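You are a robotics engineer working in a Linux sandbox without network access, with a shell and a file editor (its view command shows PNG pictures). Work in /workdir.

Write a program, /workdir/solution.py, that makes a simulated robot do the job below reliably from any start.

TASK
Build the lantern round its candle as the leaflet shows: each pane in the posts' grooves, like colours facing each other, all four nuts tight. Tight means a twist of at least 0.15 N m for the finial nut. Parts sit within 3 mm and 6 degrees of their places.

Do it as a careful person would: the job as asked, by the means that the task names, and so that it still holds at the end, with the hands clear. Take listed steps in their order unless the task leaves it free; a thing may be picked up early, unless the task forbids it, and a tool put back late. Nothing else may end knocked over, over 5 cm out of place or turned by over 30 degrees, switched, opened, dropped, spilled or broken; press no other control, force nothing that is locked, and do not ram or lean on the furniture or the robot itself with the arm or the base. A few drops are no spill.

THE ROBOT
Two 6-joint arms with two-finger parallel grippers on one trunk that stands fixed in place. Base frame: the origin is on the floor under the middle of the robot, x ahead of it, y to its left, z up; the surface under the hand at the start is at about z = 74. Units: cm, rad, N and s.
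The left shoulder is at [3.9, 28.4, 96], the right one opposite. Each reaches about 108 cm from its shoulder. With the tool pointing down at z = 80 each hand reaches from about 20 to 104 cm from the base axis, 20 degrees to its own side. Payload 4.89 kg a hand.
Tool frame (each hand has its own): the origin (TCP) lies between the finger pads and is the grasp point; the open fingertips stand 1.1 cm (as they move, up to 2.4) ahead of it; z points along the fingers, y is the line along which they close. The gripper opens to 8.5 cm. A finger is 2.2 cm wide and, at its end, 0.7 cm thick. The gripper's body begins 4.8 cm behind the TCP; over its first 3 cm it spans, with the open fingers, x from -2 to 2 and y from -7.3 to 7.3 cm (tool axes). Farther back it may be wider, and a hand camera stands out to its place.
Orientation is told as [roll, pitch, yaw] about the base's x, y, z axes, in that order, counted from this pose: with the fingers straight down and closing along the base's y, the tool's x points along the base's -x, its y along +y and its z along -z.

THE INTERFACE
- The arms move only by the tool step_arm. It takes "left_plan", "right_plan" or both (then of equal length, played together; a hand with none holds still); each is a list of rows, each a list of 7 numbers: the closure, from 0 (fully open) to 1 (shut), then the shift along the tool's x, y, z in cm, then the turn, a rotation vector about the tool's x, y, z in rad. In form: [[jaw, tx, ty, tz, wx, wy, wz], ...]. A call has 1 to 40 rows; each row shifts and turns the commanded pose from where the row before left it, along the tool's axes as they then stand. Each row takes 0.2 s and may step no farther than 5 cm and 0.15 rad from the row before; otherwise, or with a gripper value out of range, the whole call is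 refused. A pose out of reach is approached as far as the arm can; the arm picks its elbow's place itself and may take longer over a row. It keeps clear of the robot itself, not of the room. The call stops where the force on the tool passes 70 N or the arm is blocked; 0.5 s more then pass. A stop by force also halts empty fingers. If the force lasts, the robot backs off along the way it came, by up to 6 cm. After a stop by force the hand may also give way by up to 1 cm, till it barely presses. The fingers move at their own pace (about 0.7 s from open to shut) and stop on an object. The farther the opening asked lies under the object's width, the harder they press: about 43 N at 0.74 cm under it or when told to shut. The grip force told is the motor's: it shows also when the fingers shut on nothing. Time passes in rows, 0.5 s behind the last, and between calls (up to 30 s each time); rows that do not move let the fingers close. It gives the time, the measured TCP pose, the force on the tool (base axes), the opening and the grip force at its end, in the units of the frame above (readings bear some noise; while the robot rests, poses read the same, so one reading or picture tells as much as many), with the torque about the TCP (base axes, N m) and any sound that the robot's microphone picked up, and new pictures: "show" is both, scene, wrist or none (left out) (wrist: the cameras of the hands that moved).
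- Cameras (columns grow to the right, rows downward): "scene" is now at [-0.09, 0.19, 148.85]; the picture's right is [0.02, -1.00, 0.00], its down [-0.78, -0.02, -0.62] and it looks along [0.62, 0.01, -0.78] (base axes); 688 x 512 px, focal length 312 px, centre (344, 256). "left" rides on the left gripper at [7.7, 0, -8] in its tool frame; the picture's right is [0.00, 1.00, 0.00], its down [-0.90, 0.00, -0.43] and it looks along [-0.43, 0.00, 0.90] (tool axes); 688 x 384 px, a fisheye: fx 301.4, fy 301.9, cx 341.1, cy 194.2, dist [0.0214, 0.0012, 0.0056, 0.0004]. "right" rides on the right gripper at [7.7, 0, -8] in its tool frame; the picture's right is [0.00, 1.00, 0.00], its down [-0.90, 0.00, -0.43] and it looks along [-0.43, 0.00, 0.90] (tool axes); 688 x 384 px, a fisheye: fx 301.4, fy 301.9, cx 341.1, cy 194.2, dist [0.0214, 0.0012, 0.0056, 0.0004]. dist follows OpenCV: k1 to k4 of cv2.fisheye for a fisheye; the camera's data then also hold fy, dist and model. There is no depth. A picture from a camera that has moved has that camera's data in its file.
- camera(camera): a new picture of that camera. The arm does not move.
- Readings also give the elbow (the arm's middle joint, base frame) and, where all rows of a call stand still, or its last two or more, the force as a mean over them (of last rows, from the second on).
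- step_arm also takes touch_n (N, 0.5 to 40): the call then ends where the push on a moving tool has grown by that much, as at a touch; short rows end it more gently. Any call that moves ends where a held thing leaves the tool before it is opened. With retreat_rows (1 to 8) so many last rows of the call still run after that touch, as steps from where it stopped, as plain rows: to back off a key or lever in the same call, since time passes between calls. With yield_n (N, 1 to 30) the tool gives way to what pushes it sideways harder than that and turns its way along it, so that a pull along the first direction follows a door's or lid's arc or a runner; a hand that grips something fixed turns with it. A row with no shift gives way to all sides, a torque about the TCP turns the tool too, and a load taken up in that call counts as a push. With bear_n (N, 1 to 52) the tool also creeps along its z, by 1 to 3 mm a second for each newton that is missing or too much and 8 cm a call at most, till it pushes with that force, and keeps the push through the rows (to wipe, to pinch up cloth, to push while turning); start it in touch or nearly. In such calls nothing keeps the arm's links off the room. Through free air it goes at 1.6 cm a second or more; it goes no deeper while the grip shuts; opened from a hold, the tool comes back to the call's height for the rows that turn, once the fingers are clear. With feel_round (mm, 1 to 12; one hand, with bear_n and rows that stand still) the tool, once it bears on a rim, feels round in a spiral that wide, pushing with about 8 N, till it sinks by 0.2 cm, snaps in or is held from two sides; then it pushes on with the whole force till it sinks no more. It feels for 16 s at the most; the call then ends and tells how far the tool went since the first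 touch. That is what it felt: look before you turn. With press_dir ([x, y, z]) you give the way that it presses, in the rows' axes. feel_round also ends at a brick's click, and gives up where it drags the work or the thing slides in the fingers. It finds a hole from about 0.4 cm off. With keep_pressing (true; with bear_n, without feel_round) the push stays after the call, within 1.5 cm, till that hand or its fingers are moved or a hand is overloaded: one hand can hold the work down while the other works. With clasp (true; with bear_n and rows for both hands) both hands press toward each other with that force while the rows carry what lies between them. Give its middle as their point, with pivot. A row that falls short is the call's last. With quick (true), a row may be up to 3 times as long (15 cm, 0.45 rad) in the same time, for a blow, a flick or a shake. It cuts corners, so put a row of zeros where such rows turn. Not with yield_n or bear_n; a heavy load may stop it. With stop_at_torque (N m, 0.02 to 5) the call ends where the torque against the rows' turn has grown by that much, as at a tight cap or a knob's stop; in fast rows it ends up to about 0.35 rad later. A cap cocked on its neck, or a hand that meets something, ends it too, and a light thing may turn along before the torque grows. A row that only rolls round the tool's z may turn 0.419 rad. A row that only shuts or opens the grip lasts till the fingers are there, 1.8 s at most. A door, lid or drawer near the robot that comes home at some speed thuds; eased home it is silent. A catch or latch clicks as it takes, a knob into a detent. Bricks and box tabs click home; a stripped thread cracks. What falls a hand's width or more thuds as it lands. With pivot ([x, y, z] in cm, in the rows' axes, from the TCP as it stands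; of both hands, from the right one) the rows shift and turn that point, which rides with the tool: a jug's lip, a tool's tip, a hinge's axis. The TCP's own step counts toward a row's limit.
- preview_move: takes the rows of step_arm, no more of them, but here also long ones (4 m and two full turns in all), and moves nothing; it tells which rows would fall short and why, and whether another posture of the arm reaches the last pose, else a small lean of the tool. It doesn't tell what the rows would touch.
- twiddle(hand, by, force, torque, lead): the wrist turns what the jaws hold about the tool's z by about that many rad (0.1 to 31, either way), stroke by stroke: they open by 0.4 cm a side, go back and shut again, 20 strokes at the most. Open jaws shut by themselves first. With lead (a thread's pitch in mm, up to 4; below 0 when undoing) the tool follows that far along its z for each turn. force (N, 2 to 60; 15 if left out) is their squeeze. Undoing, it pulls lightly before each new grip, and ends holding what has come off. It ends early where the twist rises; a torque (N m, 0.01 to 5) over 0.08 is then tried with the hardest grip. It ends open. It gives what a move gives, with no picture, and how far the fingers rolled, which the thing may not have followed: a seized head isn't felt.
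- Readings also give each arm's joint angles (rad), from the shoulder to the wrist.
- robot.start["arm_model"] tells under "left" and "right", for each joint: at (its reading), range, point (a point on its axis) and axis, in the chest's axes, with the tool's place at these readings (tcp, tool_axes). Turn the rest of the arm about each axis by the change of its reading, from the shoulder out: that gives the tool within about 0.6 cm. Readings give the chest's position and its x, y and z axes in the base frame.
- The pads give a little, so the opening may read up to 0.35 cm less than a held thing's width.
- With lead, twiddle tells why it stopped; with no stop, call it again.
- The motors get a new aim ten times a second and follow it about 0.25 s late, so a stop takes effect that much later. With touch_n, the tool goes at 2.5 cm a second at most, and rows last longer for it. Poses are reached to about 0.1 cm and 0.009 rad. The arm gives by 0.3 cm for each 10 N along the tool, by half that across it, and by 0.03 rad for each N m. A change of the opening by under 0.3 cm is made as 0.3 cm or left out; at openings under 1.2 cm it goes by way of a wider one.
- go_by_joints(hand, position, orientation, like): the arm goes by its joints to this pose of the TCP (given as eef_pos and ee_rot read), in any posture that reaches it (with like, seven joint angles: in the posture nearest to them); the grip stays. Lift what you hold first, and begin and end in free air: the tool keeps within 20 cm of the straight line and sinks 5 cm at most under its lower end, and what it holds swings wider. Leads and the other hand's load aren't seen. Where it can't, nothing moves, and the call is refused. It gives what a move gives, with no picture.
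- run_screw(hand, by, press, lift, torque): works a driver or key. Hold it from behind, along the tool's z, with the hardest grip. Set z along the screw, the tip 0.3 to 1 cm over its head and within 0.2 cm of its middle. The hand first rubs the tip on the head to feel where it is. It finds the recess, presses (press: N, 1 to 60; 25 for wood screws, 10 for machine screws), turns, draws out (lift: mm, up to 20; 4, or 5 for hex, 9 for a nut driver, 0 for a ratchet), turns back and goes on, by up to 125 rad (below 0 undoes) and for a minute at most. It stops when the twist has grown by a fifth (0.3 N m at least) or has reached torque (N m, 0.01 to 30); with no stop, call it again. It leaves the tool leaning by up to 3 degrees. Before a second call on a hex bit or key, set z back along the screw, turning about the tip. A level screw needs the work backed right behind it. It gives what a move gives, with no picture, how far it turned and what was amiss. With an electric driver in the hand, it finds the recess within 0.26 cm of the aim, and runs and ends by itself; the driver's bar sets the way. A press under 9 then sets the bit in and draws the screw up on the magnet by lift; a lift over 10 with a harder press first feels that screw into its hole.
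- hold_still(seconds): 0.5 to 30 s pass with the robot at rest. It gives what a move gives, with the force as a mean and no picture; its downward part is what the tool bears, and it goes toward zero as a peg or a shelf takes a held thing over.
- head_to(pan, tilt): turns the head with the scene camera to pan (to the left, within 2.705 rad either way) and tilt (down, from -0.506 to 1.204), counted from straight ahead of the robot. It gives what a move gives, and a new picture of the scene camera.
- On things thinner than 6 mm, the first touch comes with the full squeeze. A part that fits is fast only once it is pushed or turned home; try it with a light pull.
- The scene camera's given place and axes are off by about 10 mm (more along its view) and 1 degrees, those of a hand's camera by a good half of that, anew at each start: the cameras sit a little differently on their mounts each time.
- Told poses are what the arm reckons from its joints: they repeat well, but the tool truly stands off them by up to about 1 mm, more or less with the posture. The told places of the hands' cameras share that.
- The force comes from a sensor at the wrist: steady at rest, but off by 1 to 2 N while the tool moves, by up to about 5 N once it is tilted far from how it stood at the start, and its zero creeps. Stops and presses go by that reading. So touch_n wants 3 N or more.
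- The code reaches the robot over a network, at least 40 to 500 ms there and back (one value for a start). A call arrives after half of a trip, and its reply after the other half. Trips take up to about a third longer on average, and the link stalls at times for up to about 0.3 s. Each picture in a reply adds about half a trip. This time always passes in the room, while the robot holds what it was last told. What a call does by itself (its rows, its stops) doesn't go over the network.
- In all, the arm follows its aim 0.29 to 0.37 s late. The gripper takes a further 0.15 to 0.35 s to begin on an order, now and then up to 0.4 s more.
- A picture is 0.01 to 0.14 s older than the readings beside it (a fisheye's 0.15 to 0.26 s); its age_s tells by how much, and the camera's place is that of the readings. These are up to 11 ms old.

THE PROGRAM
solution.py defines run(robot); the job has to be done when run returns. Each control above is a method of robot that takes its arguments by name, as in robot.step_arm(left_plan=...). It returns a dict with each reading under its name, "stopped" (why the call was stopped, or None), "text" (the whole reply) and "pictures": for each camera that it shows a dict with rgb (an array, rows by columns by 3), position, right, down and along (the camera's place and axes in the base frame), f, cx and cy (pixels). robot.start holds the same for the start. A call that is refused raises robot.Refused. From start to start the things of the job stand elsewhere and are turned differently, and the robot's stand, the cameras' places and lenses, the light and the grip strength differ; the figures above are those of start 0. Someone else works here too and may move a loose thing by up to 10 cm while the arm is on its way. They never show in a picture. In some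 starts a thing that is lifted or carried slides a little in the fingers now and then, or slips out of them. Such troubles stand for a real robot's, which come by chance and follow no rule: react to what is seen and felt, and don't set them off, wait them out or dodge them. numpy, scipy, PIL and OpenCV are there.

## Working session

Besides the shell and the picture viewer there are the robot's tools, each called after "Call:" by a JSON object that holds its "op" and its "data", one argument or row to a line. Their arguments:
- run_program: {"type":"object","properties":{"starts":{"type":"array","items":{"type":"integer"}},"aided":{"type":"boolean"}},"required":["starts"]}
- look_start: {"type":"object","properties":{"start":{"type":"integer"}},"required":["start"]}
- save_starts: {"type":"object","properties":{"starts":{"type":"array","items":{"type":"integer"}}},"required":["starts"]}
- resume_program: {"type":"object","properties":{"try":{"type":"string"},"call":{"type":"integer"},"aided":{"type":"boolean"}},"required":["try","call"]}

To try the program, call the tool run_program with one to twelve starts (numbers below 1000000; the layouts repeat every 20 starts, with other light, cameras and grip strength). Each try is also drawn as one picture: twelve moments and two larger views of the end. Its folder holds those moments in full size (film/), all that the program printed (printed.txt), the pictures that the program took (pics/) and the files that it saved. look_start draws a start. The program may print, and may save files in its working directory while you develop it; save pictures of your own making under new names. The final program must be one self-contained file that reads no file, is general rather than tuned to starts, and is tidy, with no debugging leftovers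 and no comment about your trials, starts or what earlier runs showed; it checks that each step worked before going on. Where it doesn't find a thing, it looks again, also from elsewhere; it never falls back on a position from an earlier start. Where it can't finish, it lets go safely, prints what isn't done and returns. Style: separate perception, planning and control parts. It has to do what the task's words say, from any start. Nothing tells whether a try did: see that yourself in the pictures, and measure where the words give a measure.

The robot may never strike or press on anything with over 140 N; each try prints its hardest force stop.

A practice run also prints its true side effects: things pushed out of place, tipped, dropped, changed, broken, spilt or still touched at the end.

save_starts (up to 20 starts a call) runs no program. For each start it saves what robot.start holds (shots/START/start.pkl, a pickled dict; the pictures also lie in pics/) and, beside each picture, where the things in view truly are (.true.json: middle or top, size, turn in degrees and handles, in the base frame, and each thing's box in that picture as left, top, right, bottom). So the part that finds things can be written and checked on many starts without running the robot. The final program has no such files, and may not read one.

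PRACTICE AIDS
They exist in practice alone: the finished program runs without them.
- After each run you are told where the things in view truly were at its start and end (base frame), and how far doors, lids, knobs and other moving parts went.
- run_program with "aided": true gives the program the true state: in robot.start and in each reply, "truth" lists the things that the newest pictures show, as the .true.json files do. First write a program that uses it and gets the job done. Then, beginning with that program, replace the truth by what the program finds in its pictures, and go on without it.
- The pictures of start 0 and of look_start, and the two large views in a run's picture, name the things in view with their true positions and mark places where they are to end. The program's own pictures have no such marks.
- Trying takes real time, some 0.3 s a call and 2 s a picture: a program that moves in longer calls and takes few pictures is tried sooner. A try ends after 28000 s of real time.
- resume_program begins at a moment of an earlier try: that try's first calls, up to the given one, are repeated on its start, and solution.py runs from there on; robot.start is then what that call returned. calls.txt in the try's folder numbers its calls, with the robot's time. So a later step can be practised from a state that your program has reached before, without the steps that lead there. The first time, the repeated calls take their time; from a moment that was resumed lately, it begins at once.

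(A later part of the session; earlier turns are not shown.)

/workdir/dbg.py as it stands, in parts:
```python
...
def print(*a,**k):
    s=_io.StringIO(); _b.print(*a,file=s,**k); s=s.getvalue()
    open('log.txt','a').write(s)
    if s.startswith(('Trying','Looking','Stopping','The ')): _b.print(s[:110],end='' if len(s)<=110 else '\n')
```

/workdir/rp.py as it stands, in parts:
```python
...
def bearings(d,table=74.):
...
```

View /workdir/v/a.png

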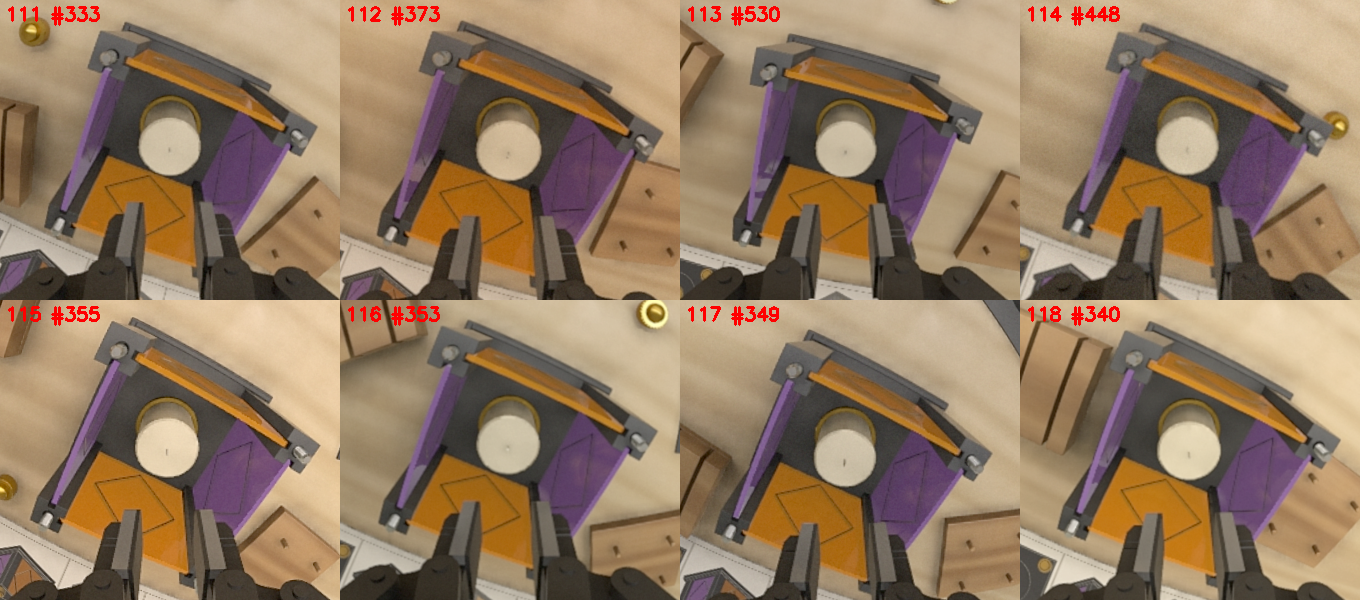

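Call:
{"op": "run_program", "data": {
  "starts": [119,120,121,122,123,124,125,126]
}}

```text
start 119: the simulator could not run this start; take another

start 120: the simulator could not run this start; take another

start 121: the simulator could not run this start; take another

start 122: the simulator could not run this start; take another

start 123: the program ran to its end; ended at 1531 s after 660 calls; force stops 0; side effects: none; picture: runs/046_start123/film.png
truly, at the start (base frame, cm): lantern candle middle [56.4, -2.1, 76.9], turned 109.0 degrees; grooved post middle [72.4, 22.3, 80.9], turned -61.0 degrees; grooved post middle [75.6, 16.5, 80.9], turned -61.0 degrees; grooved post middle [78.1, 25.5, 80.9], turned -61.0 degrees; grooved post middle [81.4, 19.8, 80.9], turned -61.0 degrees; amber pane middle [83.6, -14.7, 80.2], turned 4.0 degrees; violet pane middle [84.4, -26.7, 80.2], turned 4.0 degrees; amber pane middle [83.9, -18.7, 80.2], turned 4.0 degrees; violet pane middle [84.1, -22.7, 80.2], turned 4.0 degrees; lantern roof middle [54.0, 12.1, 76.1], turned 97.0 degrees; finial nut middle [63.3, -11.4, 75.1], turned 150.0 degrees; finial nut middle [71.0, -15.6, 75.1], turned 101.0 degrees; finial nut middle [66.0, -24.1, 75.1], turned 55.0 degrees; finial nut middle [57.0, -23.5, 75.1], turned -170.0 degrees; peg board middle [76.9, 21.0, 75.5], turned -61.0 degrees; pane rack middle [84.0, -20.7, 75.7], turned -86.0 degrees
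truly, at the end (base frame, cm): grooved post middle [81.0, -7.8, 80.7], turned 90.0 degrees; grooved post middle [70.7, -7.7, 80.7], turned 0.0 degrees; grooved post middle [70.7, 2.7, 80.7], turned -90.0 degrees; grooved post middle [81.1, 2.6, 80.7], turned 179.0 degrees; amber pane middle [70.7, -2.4, 80.6], turned 90.0 degrees; violet pane middle [75.8, 2.6, 80.6], turned -1.0 degrees; violet pane middle [75.9, -7.7, 80.6], turned -1.0 degrees; lantern roof middle [75.9, -2.5, 88.3], turned 89.0 degrees; finial nut middle [70.8, 2.7, 87.6], turned -146.0 degrees; finial nut middle [70.7, -7.7, 87.6], turned 127.0 degrees; finial nut middle [81.2, 2.6, 87.6], turned 86.0 degrees; finial nut middle [81.1, -7.8, 87.6], turned -138.0 degrees
Looking again: the nut isn't where it was seen.
The lantern is built, and its four nuts are tight.

start 124: the program ran to its end; ended at 1617 s after 641 calls; force stops 0; side effects: none; picture: runs/046_start124/film.png
truly, at the start (base frame, cm): lantern candle middle [55.6, -33.1, 76.9], turned -29.0 degrees; grooved post middle [67.4, 20.9, 80.9], turned -94.0 degrees; grooved post middle [66.9, 14.3, 80.9], turned -94.0 degrees; grooved post middle [73.9, 20.4, 80.9], turned -94.0 degrees; grooved post middle [73.5, 13.8, 80.9], turned -94.0 degrees; amber pane middle [75.8, -9.6, 80.2], turned 6.0 degrees; violet pane middle [77.0, -21.5, 80.2], turned 6.0 degrees; amber pane middle [76.2, -13.6, 80.2], turned 6.0 degrees; violet pane middle [76.6, -17.5, 80.2], turned 6.0 degrees; lantern roof middle [48.8, 20.9, 76.1], turned -4.0 degrees; finial nut middle [66.6, -12.1, 75.1], turned -30.0 degrees; finial nut middle [54.1, -12.7, 75.1], turned -108.0 degrees; finial nut middle [69.0, -32.4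, 75.1], turned -145.0 degrees; finial nut middle [47.8, -13.1, 75.1], turned -46.0 degrees; peg board middle [70.4, 17.3, 75.5], turned -94.0 degrees; pane rack middle [76.4, -15.6, 75.7], turned -84.0 degrees
truly, at the end (base frame, cm): grooved post middle [60.7, -2.7, 80.7], turned 0.0 degrees; grooved post middle [71.2, -2.8, 80.7], turned 90.0 degrees; grooved post middle [60.8, 7.7, 80.7], turned -90.0 degrees; amber pane middle [60.8, 2.5, 80.6], turned 89.0 degrees; violet pane middle [66.0, -2.8, 80.6], turned -1.0 degrees; lantern roof middle [65.9, 2.5, 88.3], turned -1.0 degrees; finial nut middle [60.8, -2.7, 87.6], turned 45.0 degrees; finial nut middle [60.8, 7.7, 87.6], turned 74.0 degrees; finial nut middle [71.2, 7.6, 87.6], turned -48.0 degrees; finial nut middle [71.2, -2.8, 87.6], turned 40.0 degrees
The lantern is built, and its four nuts are tight.

start 125: the program ran to its end; ended at 1620 s after 621 calls; force stops 0; side effects: none; picture: runs/046_start125/film.png
truly, at the start (base frame, cm): lantern candle middle [60.3, -8.4, 76.9], turned 133.0 degrees; grooved post middle [81.6, 25.6, 80.9], turned -77.0 degrees; grooved post middle [83.0, 19.2, 80.9], turned -77.0 degrees; grooved post middle [88.0, 27.1, 80.9], turned -77.0 degrees; grooved post middle [89.5, 20.7, 80.9], turned -77.0 degrees; amber pane middle [77.5, -18.8, 80.2], turned 29.0 degrees; violet pane middle [83.2, -29.3, 80.2], turned 29.0 degrees; amber pane middle [79.4, -22.3, 80.2], turned 29.0 degrees; violet pane middle [81.3, -25.8, 80.2], turned 29.0 degrees; lantern roof middle [57.1, 20.1, 76.1], turned 68.0 degrees; finial nut middle [71.8, 14.3, 75.1], turned 36.0 degrees; finial nut middle [51.6, -5.4, 75.1], turned -148.0 degrees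; finial nut middle [89.0, -4.6, 75.1], turned 45.0 degrees; finial nut middle [66.6, -34.6, 75.1], turned -114.0 degrees; pane rack middle [80.3, -24.0, 75.7], turned -61.0 degrees; peg board middle [85.5, 23.2, 75.5], turned -77.0 degrees
truly, at the end (base frame, cm): grooved post middle [81.1, -7.8, 80.7], turned 90.0 degrees; grooved post middle [70.8, -7.7, 80.7], turned 0.0 degrees; grooved post middle [70.7, 2.7, 80.7], turned -90.0 degrees; amber pane middle [70.7, -2.5, 80.6], turned 90.0 degrees; violet pane middle [75.9, -7.8, 80.6], turned 0.0 degrees; lantern roof middle [75.9, -2.5, 88.3], turned 90.0 degrees; finial nut middle [70.8, -7.7, 87.6], turned 128.0 degrees; finial nut middle [81.2, -7.7, 87.6], turned -69.0 degrees; finial nut middle [81.2, 2.7, 87.6], turned -10.0 degrees; finial nut middle [70.8, 2.7, 87.6], turned 28.0 degrees
The lantern is built, and its four nuts are tight.

start 126: the simulator could not run this start; take another
```

```bash
cd /workdir; for d in runs/046_*; do echo $d $(ls $d) $(ls $d/pics 2>/dev/null | wc -l); done; df -h /workdir /tmp | cat; du -sh runs; free -g; cmp solution.py old/final_d.py && echo same
```

```text
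runs/046_start119 pics printed.txt solution.py 54
runs/046_start120 pics printed.txt solution.py 54
runs/046_start121 pics printed.txt solution.py 54
runs/046_start122 pics printed.txt solution.py 54
runs/046_start123 calls.txt film film.png pics printed.txt solution.py 228
runs/046_start124 calls.txt film film.png pics printed.txt solution.py 202
runs/046_start125 calls.txt film film.png pics printed.txt solution.py 190
runs/046_start126 pics printed.txt solution.py 54
Filesystem      Size  Used Avail Use% Mounted on
/dev/vda        252G   17G   65G  20% /
/dev/vda        252G   17G   65G  20% /
15G	runs
               total        used        free      shared  buff/cache   available
Mem:               3           0           3           0           0           3
Swap:              0           0           0
same
```

```bash
cd /workdir && for s in 119 120 121 122 126; do echo "== $s"; cat runs/046_start$s/printed.txt | head; ls -l --time-style=full-iso runs/046_start$s/pics | sed -n '2p;$p' | awk '{print $7,$9}'; ls -l --time-style=full-iso runs/046_start$s/printed.txt | awk '{print $7,$9}'; done; for s in 123 124 125; do echo "== $s"; ls -l --time-style=full-iso runs/046_start$s/pics | awk 'NR>1{print $7,$9}' | sed -n '1p;53,56p;$p'; sed -n 52,57p runs/046_start$s/calls.txt | tr '\n' ';'; echo; done; ls runs/046_start119/pics | tail -6
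```

```text
== 119
00:00:00.000000000 000_left.json
00:00:00.000000000 072_left.png
17:21:12.989669673 runs/046_start119/printed.txt
== 120
00:00:00.000000000 000_left.json
00:00:00.000000000 069_left.png
17:20:48.734247804 runs/046_start120/printed.txt
== 121
00:00:00.000000000 000_left.json
00:00:00.000000000 073_left.png
17:20:49.490702725 runs/046_start121/printed.txt
== 122
00:00:00.000000000 000_left.json
00:00:00.000000000 068_left.png
17:20:48.116076215 runs/046_start122/printed.txt
== 126
00:00:00.000000000 000_left.json
00:00:00.000000000 071_left.png
17:21:13.177662117 runs/046_start126/printed.txt
== 123
00:00:00.000000000 000_left.json
00:00:00.000000000 069_left.json
00:00:00.000000000 069_left.png
00:00:00.000000000 076_right.json
00:00:00.000000000 076_right.png
00:00:00.000000000 664_right.png
52 101.5 s camera;53 106.7 s step_arm;54 107.1 s camera;55 126.7 s step_arm;56 131.7 s step_arm;57 133.2 s step_arm;
== 124
00:00:00.000000000 000_left.json
00:00:00.000000000 069_left.json
00:00:00.000000000 069_left.png
00:00:00.000000000 075_right.json
00:00:00.000000000 075_right.png
00:00:00.000000000 649_right.png
52 113.4 s camera;53 118.4 s step_arm;54 118.7 s camera;55 120.3 s step_arm;56 125.1 s step_arm;57 127.0 s step_arm;
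== 125
00:00:00.000000000 000_left.json
00:00:00.000000000 071_left.json
00:00:00.000000000 071_left.png
00:00:00.000000000 078_right.json
00:00:00.000000000 078_right.png
00:00:00.000000000 610_right.png
52 115.7 s camera;53 120.8 s step_arm;54 121.0 s camera;55 141.4 s step_arm;56 146.8 s step_arm;57 148.6 s step_arm;
067_left.json
067_left.png
069_left.json
069_left.png
072_left.json
072_left.png
```

```bash
cd /workdir; ls; cat rp.py; free -m; nproc; diff solution.py old/final_d.py && echo same; wc solution.py; ls -d */ | head -50
```

```text
build.py
cal1.py
cal2.py
cal4.pkl
cal4b.pkl
col.py
dat.py
dbg.py
ed.py
ev.sh
exp1.py
exp10.py
exp11.py
exp12.py
exp13.py
exp2.py
exp3.py
exp4.py
exp5.py
exp6.py
exp7.py
exp8.py
exp9.py
exphead.py
explib.py
fuzz.py
inner.py
lg.py
lint.py
m1.py
m10.py
m100.py
m101.py
m102.py
m11.py
m12.py
m13.py
m14.py
m15.py
m16.py
m17.py
m18.py
m19.py
m2.py
m20.py
m21.py
m22.py
m23.py
m24.py
m25.py
m26.py
m27.py
m28.py
m29.py
m3.py
m30.py
m31.py
m32.py
m33.py
m34.py
m35.py
m36.py
m37.py
m38.py
m39.py
m4.py
m40.py
m41.py
m42.py
m43.py
m44.py
m45.py
m46.py
m47.py
m48.py
m49.py
m5.py
m50.py
m51.py
m52.py
m53.py
m54.py
m55.py
m56.py
m57.py
m58.py
m59.py
m6.py
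m60.py
m61.py
m62.py
m63.py
m64.py
m65.py
m66.py
m67.py
m68.py
m69.py
m7.py
m70.py
m71.py
m72.py
m73.py
m74.py
m75.py
m76.py
m77.py
m78.py
m79.py
m8.py
m80.py
m81.py
m82.py
m83.py
m84.py
m85.py
m86.py
m87.py
m88.py
m89.py
m8x.py
m9.py
m90.py
m91.py
m92.py
m93.py
m94.py
m95.py
m96.py
m97.py
mount4.pkl
old
ov.py
pc.py
pics
rp.py
runs
scenes.pkl
shots
sl.sh
solution.py
src
start0
t.out
t.py
t1.py
t2.py
t_drop.py
t_entry.py
t_nut.py
t_rack.py
t_reach.py
t_tight.py
t_twist.py
tmp.pkl
truthtab.py
v
vw.py
# views from the pictures of a final-build run
import sys,glob,json,pickle
sys.path.insert(0,'/workdir/src')
from ov import *
from g_job import *
def pics(d): return sorted(f[:-4] for f in glob.glob(f'runs/{d}/pics/*.png') if '/000_' not in f)
def pv(f,mount=NOMINAL_MOUNT,opening=8.5,wood=None):
    j=json.load(open(f+'.json')); j['rgb']=cv2.imread(f+'.png')[...,::-1].copy()
    v=View(j,np.zeros(3),NOMINAL_MOUNT,opening)
    v.tool[:3,3]=np.array(j['position'])-v.tool[:3,:3]@NOMINAL_MOUNT[:3,3]; v.camera=v.tool@mount; v.wood=wood
    v.side=f.split('_')[-1]; v.n=int(f.split('/')[-1][:3]); return v
def bearings(d,table=74.):
    F=pics(d); V=[pv(f) for f in F[:24]]; sv={'left':V[:6],'right':V[6:12]}; wood={}
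    for s in sv:
        wood[s]=wood_tint(sv[s],table)
        for v in sv[s]: v.wood=wood[s]
    base=Finder(Evidence(V[:12],table)).base(); mounts={}; bases={}
    shots={'right':V[12:18]+sv['right'],'left':V[18:24]+sv['left']}
    rough={s:calibrate(shots[s],base,.15)[0].pose for s in shots}; z=np.mean([r[2,3] for r in rough.values()])
    for s in shots:
        fit,mounts[s]=calibrate(shots[s],at_height(rough[s],z),0); bases[s]=fit.pose; print(s,fit.share(),P(fit.pose),fit.mount_step)
        for v in sv[s]: v.camera=v.tool@mounts[s]
    f=Finder(Evidence(V[:12],z)); loose=f.all_round(bases['left'],Counter(seat.kind for seat in SEATS))
    return F,mounts,wood,bases,loose
               total        used        free      shared  buff/cache   available
Mem:            3984         386        3556          13         294        3598
Swap:              0           0           0
2
same
  2105  12126 102306 solution.py
old/
pics/
runs/
shots/
src/
start0/
v/
```

```bash
cd /workdir; cat src/c_find.py; cat src/c_measure.py
```

```text
from b_fit import *
# =============================================================================
# Perception: finding the parts on the table
# =============================================================================

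CELL = 0.25
GRID_X, GRID_Y = np.arange(26, 122, CELL), np.arange(-58, 58, CELL)
GRID = np.stack(np.meshgrid(GRID_X, GRID_Y, indexing="ij"), -1)
MATERIALS = ("wood", "timber", "iron", "brass", "amber", "violet", "wax", "paper")


def tints(rgb):
    """Redness, blueness and lightness on a log scale, so that light and colour cast only shift them."""
    red, green, blue = np.moveaxis(np.log(np.maximum(rgb, 0) + 6), -1, 0)
    return np.stack([red - green, blue - green, green], -1)


def wood_tint(views, table):
    """The table's redness and blueness in one camera's views."""
    spots = np.insert(GRID[48:260:6, 70:400:6].reshape(-1, 2), 2, table, axis=1)
    seen = [tints(view.colours(view.project(spots[view.sees(spots)]))) for view in views]
    return np.median(np.concatenate(seen), 0)[:2]


def ramp(values, low, high):
    return np.clip((values - low) / (high - low), 0, 1)


def materials(view):
    """For each pixel, how much it looks like each material, and whether it shows the table's things at all."""
    red, blue, light = np.moveaxis(tints(cv2.GaussianBlur(view.rgb, (0, 0), 1.0)) - [*view.wood, 0], -1, 0)
    pixels = np.stack(np.meshgrid(np.arange(0, red.shape[1], 2), np.arange(0, red.shape[0], 2)), -1)
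    valid = view.sees((view.eye + 30 * view.rays(pixels)).reshape(-1, 3)).reshape(pixels.shape[:2])
    valid = cv2.erode(cv2.resize(valid.astype(np.uint8), red.shape[::-1]), np.ones((7, 7))) > 0
    bare = valid & (np.abs(red) < 0.04) & (np.abs(blue) < 0.06)
    light = light - np.median(light[bare if bare.sum() > 2000 else valid])
    orange = red - 0.1 + 0.17 * blue
    grey = ramp(blue, 0.12, 0.19) * ramp(red, 0.04, -0.04)
    dark = ramp(blue, 0.0, 0.07) * ramp(red, 0.07, 0.02)
    found = {
        "wood": ramp(np.abs(red), 0.09, 0.05) * ramp(np.abs(blue), 0.13, 0.08) * ramp(light, -0.7, -0.5),
        "timber": ramp(red, 0.04, 0.08) * ramp(np.abs(blue + 0.1), 0.28, 0.2) * ramp(light, -0.15, -0.3),
        "iron": np.maximum(grey * ramp(light, -0.2, -0.4), dark * ramp(light, -0.7, -0.9)),
        "brass": ramp(blue, -0.18, -0.32) * ramp(orange, 0.03, -0.02),
        "amber": ramp(blue, -0.22, -0.38) * ramp(orange, 0.02, 0.08),
        "violet": ramp(blue, 0.2, 0.4) * ramp(red, 0.03, 0.1),
        "wax": ramp(blue - red, 0.11, 0.17) * ramp(blue - red, 0.32, 0.26) * ramp(light, -0.1, 0.1),
        "paper": ramp(blue - red, 0.22, 0.3) * ramp(red, 0.04, -0.04) * ramp(light, -0.3, -0.1),
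    }
    return [(layer * valid).astype(np.float32) for layer in (*(found[name] for name in MATERIALS), valid)]


class Evidence:
    """What a set of views tells about each spot above the table."""

    def __init__(self, views, table):
        self.views, self.table = views, table
        self.layers = [materials(view) for view in views]
        self.sums = {}

    def seen_at(self, height, pictures):
        """For each view, its weight at each spot of this height, and its pictures drawn onto the grid."""
        points = np.insert(GRID, 2, self.table + height, axis=2)
        for view, layers in zip(self.views, pictures):
            pixels, way = view.project(points).astype(np.float32), view.eye - points
            yield ((np.maximum(way[..., 2], 0) / np.linalg.norm(way, axis=-1)) ** 3,
                   np.array([cv2.remap(layer, pixels, None, cv2.INTER_LINEAR) for layer in layers]))

    def votes(self, height):
        """For each material, the weight of the views that show it at this height; under "all", of all views."""
        if height not in self.sums:
            total = sum(weight * layers for weight, layers in self.seen_at(height, self.layers))
            self.sums[height] = dict(zip((*MATERIALS, "all"), total.astype(np.float32)))
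        return self.sums[height]

    def edges(self, height):
        """How well the views agree on an edge at this height, as a complex number at twice the angle of its normal."""
        total, pictures = 0, [(tints(view.rgb)[..., 2], layers[-1]) for view, layers in zip(self.views, self.layers)]
        for weight, (light, valid) in self.seen_at(height, pictures):
            slope = np.einsum("a,aij->ij", [1, 1j], np.gradient(cv2.GaussianBlur(light, (0, 0), 0.7)))
            total = total + weight * valid * slope ** 2 / (np.abs(slope) ** 2 + 0.04 ** 2)
        return total / (self.votes(height)["all"] + 0.1)

    def share(self, material, height):
        votes = self.votes(height)
        return votes[material] / (votes["all"] + 0.1)

    def outline(self, height, *names, against=("wood", "paper")):
        """Where the materials show and next to no view sees what lies beneath."""
        seen, bare = (sum(self.votes(height)[name] for name in group) for group in (names, against))
        return seen / (seen + 2.5 * bare + 0.1)


def stencil(half, yaw=0.0, radius=0.0, middle=(0, 0)):
    """A rounded rectangle as an averaging kernel for maps of the grid."""
    size = int((np.hypot(*half) + radius + np.hypot(*middle)) / CELL) + 1
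    cells = np.stack(np.mgrid[-size:size + 1, -size:size + 1], -1) * CELL
    beyond = np.maximum(np.abs(cells @ rotation([0, 0, yaw])[:2, :2] - middle) - half, 0)
    return ramp(np.linalg.norm(beyond, axis=-1), radius + CELL, radius).astype(np.float32)


def mean_under(layer, kernel):
    return cv2.filter2D(layer, -1, kernel / kernel.sum(), borderType=cv2.BORDER_CONSTANT)


def standing_out(layer, half, yaw=0.0, radius=0.0, rim=1.5):
    """For each spot, by how much the layer is higher within the outline than in a rim round it."""
    inner, outer = stencil(half, yaw, radius), stencil(half, yaw, radius + rim)
    inside, whole = mean_under(layer, inner), mean_under(layer, outer)
    return (inside - whole) * outer.sum() / (outer.sum() - inner.sum())


def ground_of(frame, half, radius):
    """The cells of the grid that lie under a rounded rectangle."""
    return Solid(frame, half, 1, radius).distance(np.insert(GRID, 2, frame[2, 3] + 0.5, axis=2)) < 0


class Finder:
    """Picks things out of the evidence one by one; what is found hides its ground from later searches."""

    def __init__(self, evidence):
        self.share, self.outline, self.edges, self.table = evidence.share, evidence.outline, evidence.edges, evidence.table
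        count, patches, areas, _ = cv2.connectedComponentsWithStats((self.share("wood", 0) > 0.8).astype(np.uint8))
        self.free = np.zeros(GRID.shape[:2], np.uint8)
        if count > 1:
            bare = patches == 1 + areas[1:, cv2.CC_STAT_AREA].argmax()
            cv2.fillConvexPoly(self.free, cv2.convexHull(np.argwhere(bare)[:, ::-1]), 1)
        self.table_area = cv2.erode(self.free, np.ones((9, 9)))
        self.top = GRID[cv2.erode(self.free, np.ones((65, 65))) > 0]

    def best(self, merit, yaws=(0.0,), foot=0.0):
        """The highest merit among the free spots and the yaws, and the pose that has it."""
        maps = np.array([merit(yaw) * self.free for yaw in yaws])
        turn, row, column = np.unravel_index(maps.argmax(), maps.shape)
        return float(maps[turn, row, column]), upright([*GRID[row, column], self.table + foot], yaws[turn])

    def cover(self, frame, half, radius):
        self.free[ground_of(frame, half, radius)] = 0

    def leaflet(self):
        paper = self.outline(0.3, "paper", against=("wood",))

        def merit(yaw):
            strip, apron = stencil((1, LEAFLET_HALF), yaw, 0, (1, 0)), stencil((1, LEAFLET_HALF), yaw, 0, (-1, 0))
            ends = sum(stencil((1, 2), yaw, 0, (1, side * (LEAFLET_HALF + 2))) for side in (-1, 1))
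            return mean_under(paper, strip) - mean_under(paper, apron) - 0.5 * mean_under(paper, ends)

        merit, frame = self.best(merit, np.radians(np.arange(-30, 31, 1.5)))
        if merit < 0.45:
            return []
        behind = ground_of(frame @ pose([30, 0, 0]), (30, LEAFLET_HALF), 0.3)
        self.free[behind] = self.table_area[behind] = 0
        return [Thing("leaflet", frame)]

    def plates(self, kinds):
        """The wide things. The surest goes first, since they resemble each other."""
        iron, timber = self.outline(1.0, "iron"), self.outline(1.6, "timber")
        filled = self.outline(2.2, "timber", "amber", "violet")
        knob = mean_under(self.share("brass", KNOB_TOP), stencil((0, 0), 0, 1.2))
        signs = {"base": (iron, -knob, QUARTER), "roof": (iron, knob - 1, QUARTER),
                 "board": (timber, 0, QUARTER), "rack": (filled, 0, np.pi)}

        def search(kind):
            layer, bonus, period = signs[kind]
            return self.best(lambda yaw: standing_out(layer, SHAPES[kind][0].half, yaw) + 0.5 * bonus,
                             np.arange(-period / 2, period / 2, np.radians(3)))

        things = []
        for kind in sorted(kinds, key=lambda kind: -search(kind)[0]):
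            merit, frame = search(kind)
            print(kind, round(merit, 2)) #DBG
            if merit > 0.3:
                things.append(Thing(kind, frame))
                self.cover(frame, SHAPES[kind][0].half, 0.5)
        return things

    def small_things(self, kind, count, layer, half, radius):
        """Up to so many things of this outline."""
        yaws = np.arange(6) * QUARTER / 6 if half else (0.0,)
        merits = {yaw: standing_out(layer, (half, half), yaw, radius, 1.0) for yaw in yaws}
        things = []
        for _ in range(count):
            merit, frame = self.best(merits.get, yaws)
            print(kind, round(merit, 2), end="; ") #DBG
            if merit < 0.5:
                break
            things.append(Thing(kind, frame))
            self.cover(frame, (0, 0), 2 * (half + radius))
        return things

    def along(self, layer, points):
        return resample(layer, (points[:, 1::-1] - GRID[0, 0, ::-1]) / CELL).mean()

    def posts(self, board):
        """The posts on the board's pegs."""
        column = mean_under(np.min([self.share("iron", height) for height in (5, 8.5, 12)], 0), stencil((0, 0), 0, 0.5))
        column = cv2.dilate(column, np.ones((5, 5)))
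        frames = [raised(board.pose @ pose(peg), BOARD_TOP) for peg in corners(PEG_OFFSET)]
        print("posts", [round(float(self.along(column, frame[None, :3, 3])), 2) for frame in frames]) #DBG
        return [Thing("post", frame) for frame in frames if self.along(column, frame[None, :3, 3]) > 0.58]

    def panes(self, rack):
        """The panes in the rack's slots."""
        things, line = [], np.outer(np.linspace(-3, 3, 13), [1, 0, 0])

        def merit(colour, offsets):
            return self.along(self.share(colour, PANE_HEIGHT - 0.3), carry_points(rack.pose, offsets))

        for slot in RACK_SLOTS:
            best, colour, y = max((merit(colour, line + [0, y, 0]), colour, y)
                                  for colour in ("amber", "violet") for y in slot + np.arange(-0.8, 0.81, 0.1))
            print("pane", colour, round(float(best), 2), round(y - slot, 1), end="; ") #DBG
            if best > 0.7:
                ends = np.outer(np.linspace(-0.8, 0, 5), [1, 0, 0]) + [PANE_HALF, 0, 0]
                x = max(np.arange(-2, 2.01, 0.1), key=lambda x: sum(
                    merit(colour, side * ends + [x, y, 0]) - merit(colour, side * (ends + [1, 0, 0]) + [x, y, 0])
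                    for side in (-1, 1)))
                print(round(x, 1), end="; ") #DBG
                things.append(Thing("pane", rack.pose @ pose([x, y, RACK_FLOOR]), colour))
        return things

    def peaks(self, layer, count, things):
        """The places of the layer's highest peaks, each on the table or on the plate that is there."""
        layer = layer * self.table_area
        for _ in range(count):
            spot = GRID[np.unravel_index(layer.argmax(), layer.shape)]
            frame = upright([*spot, ground_under(things, spot)])
            layer[ground_of(frame, (0, 0), 3)] = 0
            yield frame

    def stray_nuts(self, count, things):
        """Up to so many nuts that have fallen onto a plate."""
        merits = np.zeros(GRID.shape[:2])
        for plate in sorted((thing.solids[0] for thing in things if thing.kind in PLATES), key=lambda plate: plate.top):
            brass = self.outline(plate.top - self.table + NUT_COLLAR, "brass", against=("wood", "timber", "iron"))
            ground = ground_of(plate.frame, plate.half, 0.5)
            merits[ground] = standing_out(brass, (0, 0), 0, NUT_RADIUS - 0.1, 1.0)[ground]
        for thing in things:
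            if thing.kind in ("base", "roof", "nut"):
                merits[ground_of(thing.pose, (0, 0), 2.3 if thing.kind == "nut" else DOME_RADIUS)] = 0
        frames = list(self.peaks(merits, count, things))
        print("stray nuts", [(round(float(self.along(merits, frame[None, :3, 3])), 2), frame[:3, 3]) for frame in frames]) #DBG
        return [Thing("nut", frame) for frame in frames if self.along(merits, frame[None, :3, 3]) > 0.4]

    def stray_candles(self, things):
        """Guesses at how a candle stands or lies that has fallen."""
        wax = np.max([self.share("wax", height) for height in (2 * CANDLE_RADIUS, CANDLE_HEIGHT + BASE_FLOOR)], 0)
        frames = list(self.peaks(standing_out(wax, (0, 0), 0, CANDLE_RADIUS - 0.5), 2, things))
        return frames + [lying(frame[:3, 3] + CANDLE_RADIUS * UP, yaw) @ pose(-CANDLE_HEIGHT / 2 * UP)
                         for frame in frames for yaw in np.arange(6) * np.pi / 6]

    def stray_posts(self, things):
        """Guesses at how a post stands, lies or leans that has fallen."""
        column = standing_out(np.min([self.share("iron", height) for height in (5, 8, 10.5)], 0), (0, 0), 0, 0.7)
        for post in things:
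            if post.kind == "post":
                column[ground_of(post.pose, (0, 0), 1.9)] = 0
        standing = [frame @ upright([0, 0, 0], yaw) for frame in self.peaks(column, 2, things) for yaw in (-0.5, 0, 0.5)]
        return standing + self.toppled_posts()

    def toppled_posts(self, count=8):
        """The likeliest poses of an iron bar that has two straight edges along its top."""
        heights, margin = np.arange(1, 11, 0.65), ((0, 0), (60, 60), (60, 60))
        iron = np.pad([self.outline(height, "iron", against=("wood", "paper", "timber")) * self.table_area
                       for height in heights], margin)
        edges = np.pad([self.edges(height).astype(np.complex64) for height in heights], margin)
        feet = 2 * np.argwhere(cv2.dilate(iron[0], np.ones((5, 5)))[::2, ::2] > 0.4)
        axis = np.outer(np.linspace(0.5, POST_HEIGHT - 0.5, 8), UP)
        beside = np.concatenate([axis + [0, 1.8, 0], axis - [0, 1.8, 0], np.outer([-0.8, POST_HEIGHT + 0.8], UP)])
        ridges = np.concatenate([axis + [-POST_HALF, side * POST_HALF, 0] for side in (-1, 1)])

        def mean_at(volume, points):
            rows, columns = (feet[:, None] + np.round(points[:, :2] / CELL).astype(int)).transpose(2, 0, 1)
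            return volume[np.abs(points[:, 2:] - heights).argmin(1), rows, columns].mean(1)

        guesses = []
        for yaw in np.radians(np.arange(0, 360, 5)) if len(feet) else ():
            lengthwise = -(edges * np.exp(-2j * yaw)).real.astype(np.float32)
            lines = np.array([cv2.dilate(layer, np.ones((2, 2))) for layer in lengthwise])
            for slope, lift in product((0, 0.14, 0.28, 0.5, 0.75, 1.0), (0, BOARD_TOP)):
                frame = lying((POST_HALF + lift) * UP, yaw, slope)
                merits = (mean_at(iron, carry_points(frame, axis)) - 0.5 * mean_at(iron, carry_points(frame, beside))
                          + mean_at(lines, carry_points(frame, ridges)))
                guesses += [(merits[n], shifted(frame, [*(GRID[0, 0] + (feet[n] - 60) * CELL), self.table]))
                            for n in np.argsort(-merits)[:40]]
        chosen, middle = [], pose(POST_HEIGHT / 2 * UP)
        for _, frame in sorted(guesses, key=lambda guess: -guess[0])[:4000]:
            if len(chosen) < count and all(gap(frame @ middle, other @ middle) > 1.5 for other in chosen):
                print("        guess", round(_, 2), (frame @ middle)[:3, 3], frame[:3, 2]) #DBG
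                chosen.append(frame)
        return chosen

    def base(self, roofed=False):
        """Roughly where the lantern stands, or None."""
        self.leaflet()
        if roofed:
            height = BASE_FLOOR + POST_HEIGHT + ROOF_PLATE
            layer = self.outline(height, "iron", "brass")
            merit, frame = self.best(lambda yaw: standing_out(layer, SHAPES["roof"][0].half, yaw),
                                     np.arange(-QUARTER / 2, QUARTER / 2, np.radians(3)))
            return frame if merit > 0.3 else None
        return next((thing.pose for thing in self.plates(["base", "roof"]) if thing.kind == "base"), None)

    def all_round(self, base, wanted):
        """Everything that stands beside the lantern; wanted tells how many of each kind there should be."""
        self.cover(base, SHAPES["base"][0].half, 0.5)
        things = self.leaflet() + self.plates(["board", "rack"] + ["roof"] * wanted["roof"])
        posts = [post for board in things if board.kind == "board" for post in self.posts(board)]
        column = np.min([self.outline(height, "iron", "timber") for height in (2, 5, 8, 10.5)], 0)
        things += posts + self.small_things("post", wanted["post"] - len(posts), column, POST_HALF - 0.1, 0)
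        things += [pane for rack in things if rack.kind == "rack" for pane in self.panes(rack)]
        things += self.small_things("candle", wanted["candle"], self.share("wax", CANDLE_HEIGHT), 0, CANDLE_RADIUS - 0.1)
        return things + self.small_things("nut", wanted["nut"], self.outline(NUT_COLLAR, "brass"), 0, NUT_RADIUS - 0.1)
from c_find import *
# =============================================================================
# Perception: measuring things from close by
# =============================================================================

EDGES = {"base": base_edges, "candle": candle_edges, "post": post_edges, "roof": roof_edges, "nut": nut_edges,
         "amber pane": lambda eye: pane_edges(eye, AMBER), "violet pane": lambda eye: pane_edges(eye, VIOLET)}
ROUND = ("candle", "nut")
SOUND = 0.7


def hidden_by(things, eye, points):
    hidden = np.zeros(len(points), bool)
    for thing in things:
        for solid in thing.solids:
            hidden |= solid.hides(eye, points)
    return hidden


def group_edges(members, screens=()):
    """One edge model for things whose poses are given in a common frame; the screens only hide edges."""
    def model(eye):
        edges = Edges()
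        for member in members:
            own = EDGES[member.name](carry_points(inverse(member.pose), eye))
            own.rows[:, :3] = own.rows[:, :3] @ member.pose[:3, :3].T
            own.rows[:, 0] += member.pose[:3, 3]
            others = [other for other in (*members, *screens) if other is not member]
            keep = ~hidden_by(others, eye, own.rows[:, 0] + 0.02 * UP)
            edges.rows = np.concatenate([edges.rows, own.rows[keep]])
            edges.names = np.concatenate([edges.names, own.names[keep]])
        return edges
    return model


def soundness(fit):
    """The share of the edges that were met. Of a pane, which is seen edge on, the top's sides and ends tell most."""
    return (fit.share() + fit.share("side") + fit.share("end")) / 3 if "end" in fit.names else fit.share()


def fit_resting(views, thing, others, leeway):
    """Fits a thing that stands or lies within about the leeway of its supposed place.

    Returns how well that bears it out, and its pose. A candle's brim is rounded. A pane may lean in its slot, but is
    told as standing upright under its top: gripped like that, it can't wedge there.
    """
    frame = upright(thing.pose[:3, 3], yaw_of(thing.pose))
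    member = Thing(thing.kind, inverse(frame) @ thing.pose, thing.colour)
    model = standing_candle_edges if thing.kind == "candle" and not thing.toppled else group_edges([member])
    reaches = (10, 6, 3, 2.5) if thing.kind == "candle" else (10, 6, 3, 1.5, 1.5)
    lean, turn = 0.06 * (thing.kind == "pane"), 0 if thing.kind in ROUND and lean_of(thing.pose) < 0.15 else 0.16
    nudges = [(*at, 0, 0, 0) for at in corners(0.7 * leeway)]
    if thing.kind == "post" and not thing.toppled:
        nudges += [(0, 0, 0, 0, 0, yaw * leeway) for yaw in (-1.2, -0.6, 0.6, 1.2)]

    def fit(nudge):
        return fit_edges(views, model, nudged(frame, np.array(nudge, float)), leeway * np.array([1, 1, 0, lean, 0, turn]),
                         reaches, hidden=lambda view, points: hidden_by(others, view.eye, points))

    best = fit([0] * 6)
    if soundness(best) < 0.92:
        best = max([best, *map(fit, nudges)], key=soundness)
    found = best.pose @ member.pose
    if thing.kind == "pane":
        found = upright([*carry_points(found, PANE_HEIGHT * UP)[:2], found[2, 3]], yaw_of(found))
    return soundness(best), found


def measure_resting(view, thing, others, leeway=0.5):
    """Where a thing stands or lies that is near its supposed place, or None."""
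    merit, found = fit_resting([view], thing, others, leeway)
    print(f"      {'toppled' if thing.toppled else 'standing'} {thing.name}: {merit:.2f}", P(inverse(thing.pose) @ found)[[0, 1, 3, 5]]) #DBG
    return found if merit > SOUND else None


def nut_rests(spot):
    """The ways in which a nut can lie on a spot: on its collar, or on collar and cap."""
    return [lying(spot + height * UP, yaw, slope) @ pose(-NUT_HEIGHT / 2 * UP)
            for slope, height in ((0, NUT_RADIUS), NUT_TIPPED) for yaw in np.arange(8) * QUARTER / 2]


def nut_attitude(views, nut, others):
    """A nut's pose, whether it stands or has toppled, or None. Unless it plainly stands, that takes three views."""
    spot = carry_points(nut.pose, NUT_HEIGHT / 2 * UP)
    spot[2] = ground_under(others, spot)
    merit, standing = fit_resting(views, Thing("nut", upright(spot)), others, 0.5)
    print("      nut stands", round(merit, 2)) #DBG
    if merit > 0.94 and not nut.toppled:
        return standing
    if len(views) < 3:
        return None
    fits = [fit_resting(views, Thing("nut", rest), others, 0.5) for rest in nut_rests(spot)]
    print("      attitude", round(merit, 2), round(max(fit[0] for fit in fits[:8]), 2), round(max(fit[0] for fit in fits[8:]), 2)) #DBG
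    merit, found = max((merit + 0.05, standing), *fits, key=lambda fit: fit[0])
    return found if merit > SOUND else None


def wick_on_top(view, candle):
    """Whether a speck shows in the middle of a standing candle's top."""
    x, y = np.meshgrid(*[np.linspace(-1.2, 1.2, 49)] * 2)
    disc = carry_points(candle.pose, np.stack([x, y, np.full_like(x, CANDLE_HEIGHT + 0.2)], -1))
    light = tints(view.colours(view.project(disc)))[..., 2]
    specks = np.abs(cv2.GaussianBlur(light, (0, 0), 1) - cv2.GaussianBlur(light, (0, 0), 4))
    print("      speck", round(specks[np.hypot(x, y) < 0.6].max() / specks[np.hypot(x, y) > 0.7].mean(), 1)) #DBG
    return specks[np.hypot(x, y) < 0.6].max() > 6 * specks[np.hypot(x, y) > 0.7].mean()


def wick_ahead(views, candle):
    """A lying candle's pose, turned end for end if the wick sticks out more plainly at its foot."""
    def plainness(frame):
        stub = carry_points(frame, np.outer(CANDLE_HEIGHT + np.linspace(0.3, 0.7, 5), UP))
        across = stub + np.linspace(-0.55, 0.55, 23)[:, None, None] * np.cross(frame[:3, 2], UP)
        total = 0.0
        for view in views:
            light = tints(view.colours(view.project(across)))[..., 2]
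            left, middle, right = light[:-12], light[6:-6], light[12:]
            total += (np.abs(2 * middle - left - right) - np.abs(left - right)).mean(1).max() * view.sees(stub).all()
        print("      wick", round(total, 2), end="") #DBG
        return total

    return max(candle.pose, candle.end_for_end().pose, key=plainness)


def fit_guess(views, guess, others):
    """Fits a guess at a thing in all directions. Returns how well that bears it out, and the thing."""
    middle = SHAPES[guess.kind][0].height / 2 * UP
    views = sorted(views, key=lambda view: np.linalg.norm(view.eye - guess.pose[:3, 3]))[:8]
    spread = (0.7, 0.7, 0.7, 0.15, 0.15, 0 if guess.kind in ROUND else 0.25)
    fit = fit_edges(views, EDGES[guess.name], guess.pose, spread, (12, 8, 5, 3, 1.5, 1.5), pivot=middle,
                    hidden=lambda view, points: hidden_by(others, view.eye, points))
    sunk = table_under(others) - SHAPES[guess.kind][0].moved(fit.pose).skin()[:, 2].min()
    print(f"        {guess.name}: {fit.share():.2f} {len(fit.met)} {sunk:.2f}", carry_points(fit.pose, middle), fit.pose[:3, 2]) #DBG
    return fit.met.sum() / (len(fit.met) + 40) - max(sunk - 0.3, 0), Thing(guess.kind, raised(fit.pose, max(sunk, 0)))


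def find_stray(views, kind, guesses, others, fell_at):
    """The post or candle that has fallen, or None. The end that lies nearer to where it fell is taken for its foot."""
    merit, thing = max((fit_guess(views, Thing(kind, guess), others) for guess in guesses), key=lambda fit: fit[0])
    if merit < 0.6:
        return None
    if not thing.toppled:
        return Thing(kind, upright(thing.pose[:3, 3], yaw_of(thing.pose)))
    return min(thing, thing.end_for_end(), key=lambda way: gap(way.pose, fell_at))


def measure_turn(views, post, things):
    """By how much a post that stands among the things is turned from this pose."""
    others = [thing for thing in things if thing.kind != "post" or gap(thing.pose, post) > 1]
    fit = fit_edges(views, post_edges, post, (0.06, 0.06, 0, 0, 0, 0.15),
                    hidden=lambda view, points: hidden_by(others, view.eye, points))
    return yaw_of(inverse(post) @ fit.pose)


def grooves_ahead(views, frame):
    """The post's frame, turned so that the grooves face its x and y, and how clear that is."""
    notch = np.array([[0.66, 0, POST_HEIGHT], [0.76, 0, POST_HEIGHT], [0.86, 0, POST_HEIGHT]])
    depth = np.zeros(4)
    for quarter in range(4):
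        side = frame @ upright([0, 0, 0], quarter * QUARTER)
        for view in views:
            middle, left, right = (tints(view.colours(view.project(carry_points(side, notch + [0, y, 0]))))
                                   for y in (0, 0.55, -0.55))
            depth[quarter] += min(np.linalg.norm(middle - flank, axis=1).mean() for flank in (left, right)) / len(views)
    first = int(np.argmax(depth + np.roll(depth, -1)))
    grooved, plain = np.roll(depth, -first).reshape(2, 2)
    return frame @ upright([0, 0, 0], first * QUARTER), float(grooved.min() - plain.max())


def between_pads(change, spins):
    """The part of a change, in the tool's axes, that a thing clamped between two flat pads can make."""
    return pose(change[:3, 3] * [1, 0, 1], rotation(rotation_vector(change) * [0, 1, spins]))


def fit_held(view, held, drop):
    """Fits a thing, given in the tool's frame, that has sunk in the fingers by about the drop.

    Returns how well that bears it out, and the drop found.
    """
    frame = upright(view.tool[:3, 3], yaw_of(view.tool))
    model = group_edges([Thing(held.kind, inverse(frame) @ view.tool @ held.pose, held.colour)])
    fit = fit_edges([view], model, raised(frame, -drop), (0.03, 0.06, 0.15, 0.005, 0.003, 0.005), (6, 3, 1.5))
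    return soundness(fit), frame[2, 3] - fit.pose[2, 3]


def measure_drop(view, held):
    """How far a thing has sunk in the fingers, or None if it has shifted in some other way."""
    merit, drop = fit_held(view, held, 0)
    print(f"      held {held.name}: {merit:.2f} {drop:.2f}") #DBG
    if merit < 0.8:
        deeper = max(fit_held(view, held, guess) for guess in np.arange(0.3, 4, 0.3))
        print(f"      SLID {held.name}: {deeper[0]:.2f} {deeper[1]:.2f}") #DBG
        if abs(deeper[1] - drop) < 0.2:
            merit = max(merit, deeper[0])
        elif deeper[0] > max(0.8, merit + 0.1):
            merit, drop = deeper
    return drop * (drop > 0.15) if merit > 0.6 else None


def measure_spin(view, roof):
    """By how much the roof has turned in the fingers about its round knob."""
    frame = view.tool @ roof.pose
    fit = fit_edges([view], roof_edges, frame, (0.03, 0.03, 0.3, 0.005, 0.005, 0.1), (12, 8, 5, 3, 1.5))
    print(f"      spin {fit.share():.2f} {np.degrees(yaw_of(inverse(frame) @ fit.pose)):.2f}") #DBG
    return yaw_of(inverse(frame) @ fit.pose) if fit.share() > 0.6 else 0.0


def has_sunk(view, held, drop):
    """Whether a thing has rather sunk in the fingers by this drop than not at all."""
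    print(f"      sunk {held.name} {drop:.2f}?", fit_held(view, held, drop), fit_held(view, held, 0)) #DBG
    return max(fit_held(view, held, guess) for guess in (0, drop))[1] > drop - 0.3


def fit_lantern(views, base, parts, others, leeway):
    """Fits the base, with the posts and roof that are on it so far. The parts' poses count from the base."""
    rigid = [Thing("base", pose())] + [part for part in parts if part.kind in ("post", "roof")]
    model = group_edges(rigid, [part for part in parts if part not in rigid])
    return fit_edges(views, model, base, (leeway, leeway, 0, 0, 0, 0.1 * leeway), (4 + 8 * leeway, 5, 2.5, 1.5, 1.5),
                     hidden=lambda view, points: hidden_by(others, view.eye, points))


def P(T): return np.r_[T[:3,3],rotation_vector(T)] #DBG
```

```bash
cd /workdir; cat > m103.py <<'E'
import resource,time,sys
from rp import *
def rss(): return resource.getrusage(resource.RUSAGE_SELF).ru_maxrss/1024
print('imports',rss())
d=sys.argv[1]
t=time.process_time()
F,mounts,wood,bases,loose=bearings(d)
print(d,len(F),Counter(t.name for t in loose),'cpu',time.process_time()-t,'peak MB',rss())
E
for s in 119 120 121 122 126; do python3 m103.py 046_start$s 2>&1 | tail -1; done; ls runs/046_start119 runs/046_start123; cat runs/046_start119/calls.txt | tail -5; cat /sys/fs/cgroup/memory.max /sys/fs/cgroup/memory.peak /sys/fs/cgroup/memory.events 2>/dev/null; dmesg 2>/dev/null | tail -20
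```

```text
pane violet 1.01 -0.2; 0.1; pane violet 0.99 0.1; 0.1; pane amber 0.9 0.1; 0.1; pane amber 0.99 0.1; 0.1; candle 0.78; nut 0.82; nut 0.82; nut 0.8; nut 0.78; 046_start119 24 Counter({'post': 4, 'nut': 4, 'violet pane': 2, 'amber pane': 2, 'leaflet': 1, 'board': 1, 'roof': 1, 'rack': 1, 'candle': 1}) cpu 19.816682868 peak MB 450.296875
pane violet 1.01 -0.4; -0.5; pane violet 1.0 -0.1; -0.4; pane amber 0.99 -0.1; -0.4; pane amber 0.98 -0.4; -0.2; candle 0.85; nut 0.82; nut 0.81; nut 0.81; nut 0.81; 046_start120 24 Counter({'post': 4, 'nut': 4, 'violet pane': 2, 'amber pane': 2, 'leaflet': 1, 'roof': 1, 'board': 1, 'rack': 1, 'candle': 1}) cpu 20.052513936 peak MB 450.68359375
post 0.25; pane violet 0.98 0.0; 0.1; pane violet 0.98 0.0; 0.0; pane amber 0.98 -0.3; -0.1; pane amber 0.99 -0.3; -0.2; candle 0.85; nut 0.8; nut 0.79; nut 0.78; nut 0.76; 046_start121 24 Counter({'nut': 4, 'post': 3, 'violet pane': 2, 'amber pane': 2, 'leaflet': 1, 'board': 1, 'roof': 1, 'rack': 1, 'candle': 1}) cpu 20.288165265 peak MB 450.91796875
pane violet 0.98 0.2; -0.2; pane violet 0.99 0.3; -0.2; pane amber 0.99 0.3; -0.4; pane amber 0.97 0.3; -0.5; candle 0.84; nut 0.82; nut 0.81; nut 0.81; nut 0.79; 046_start122 24 Counter({'post': 4, 'nut': 4, 'violet pane': 2, 'amber pane': 2, 'leaflet': 1, 'board': 1, 'rack': 1, 'roof': 1, 'candle': 1}) cpu 20.687306927999998 peak MB 450.67578125
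pane violet 0.98 0.0; 0.1; pane violet 0.98 -0.1; 0.0; pane amber 0.95 -0.0; -0.2; pane amber 0.99 -0.1; -0.2; candle 0.83; nut 0.84; nut 0.83; nut 0.81; nut 0.69; 046_start126 24 Counter({'post': 4, 'nut': 4, 'violet pane': 2, 'amber pane': 2, 'leaflet': 1, 'roof': 1, 'board': 1, 'rack': 1, 'candle': 1}) cpu 20.312100695999998 peak MB 450.6640625
runs/046_start119:
pics
printed.txt
solution.py

runs/046_start123:
calls.txt
film
film.png
pics
printed.txt
solution.pycat: runs/046_start119/calls.txt: No such file or directory
```

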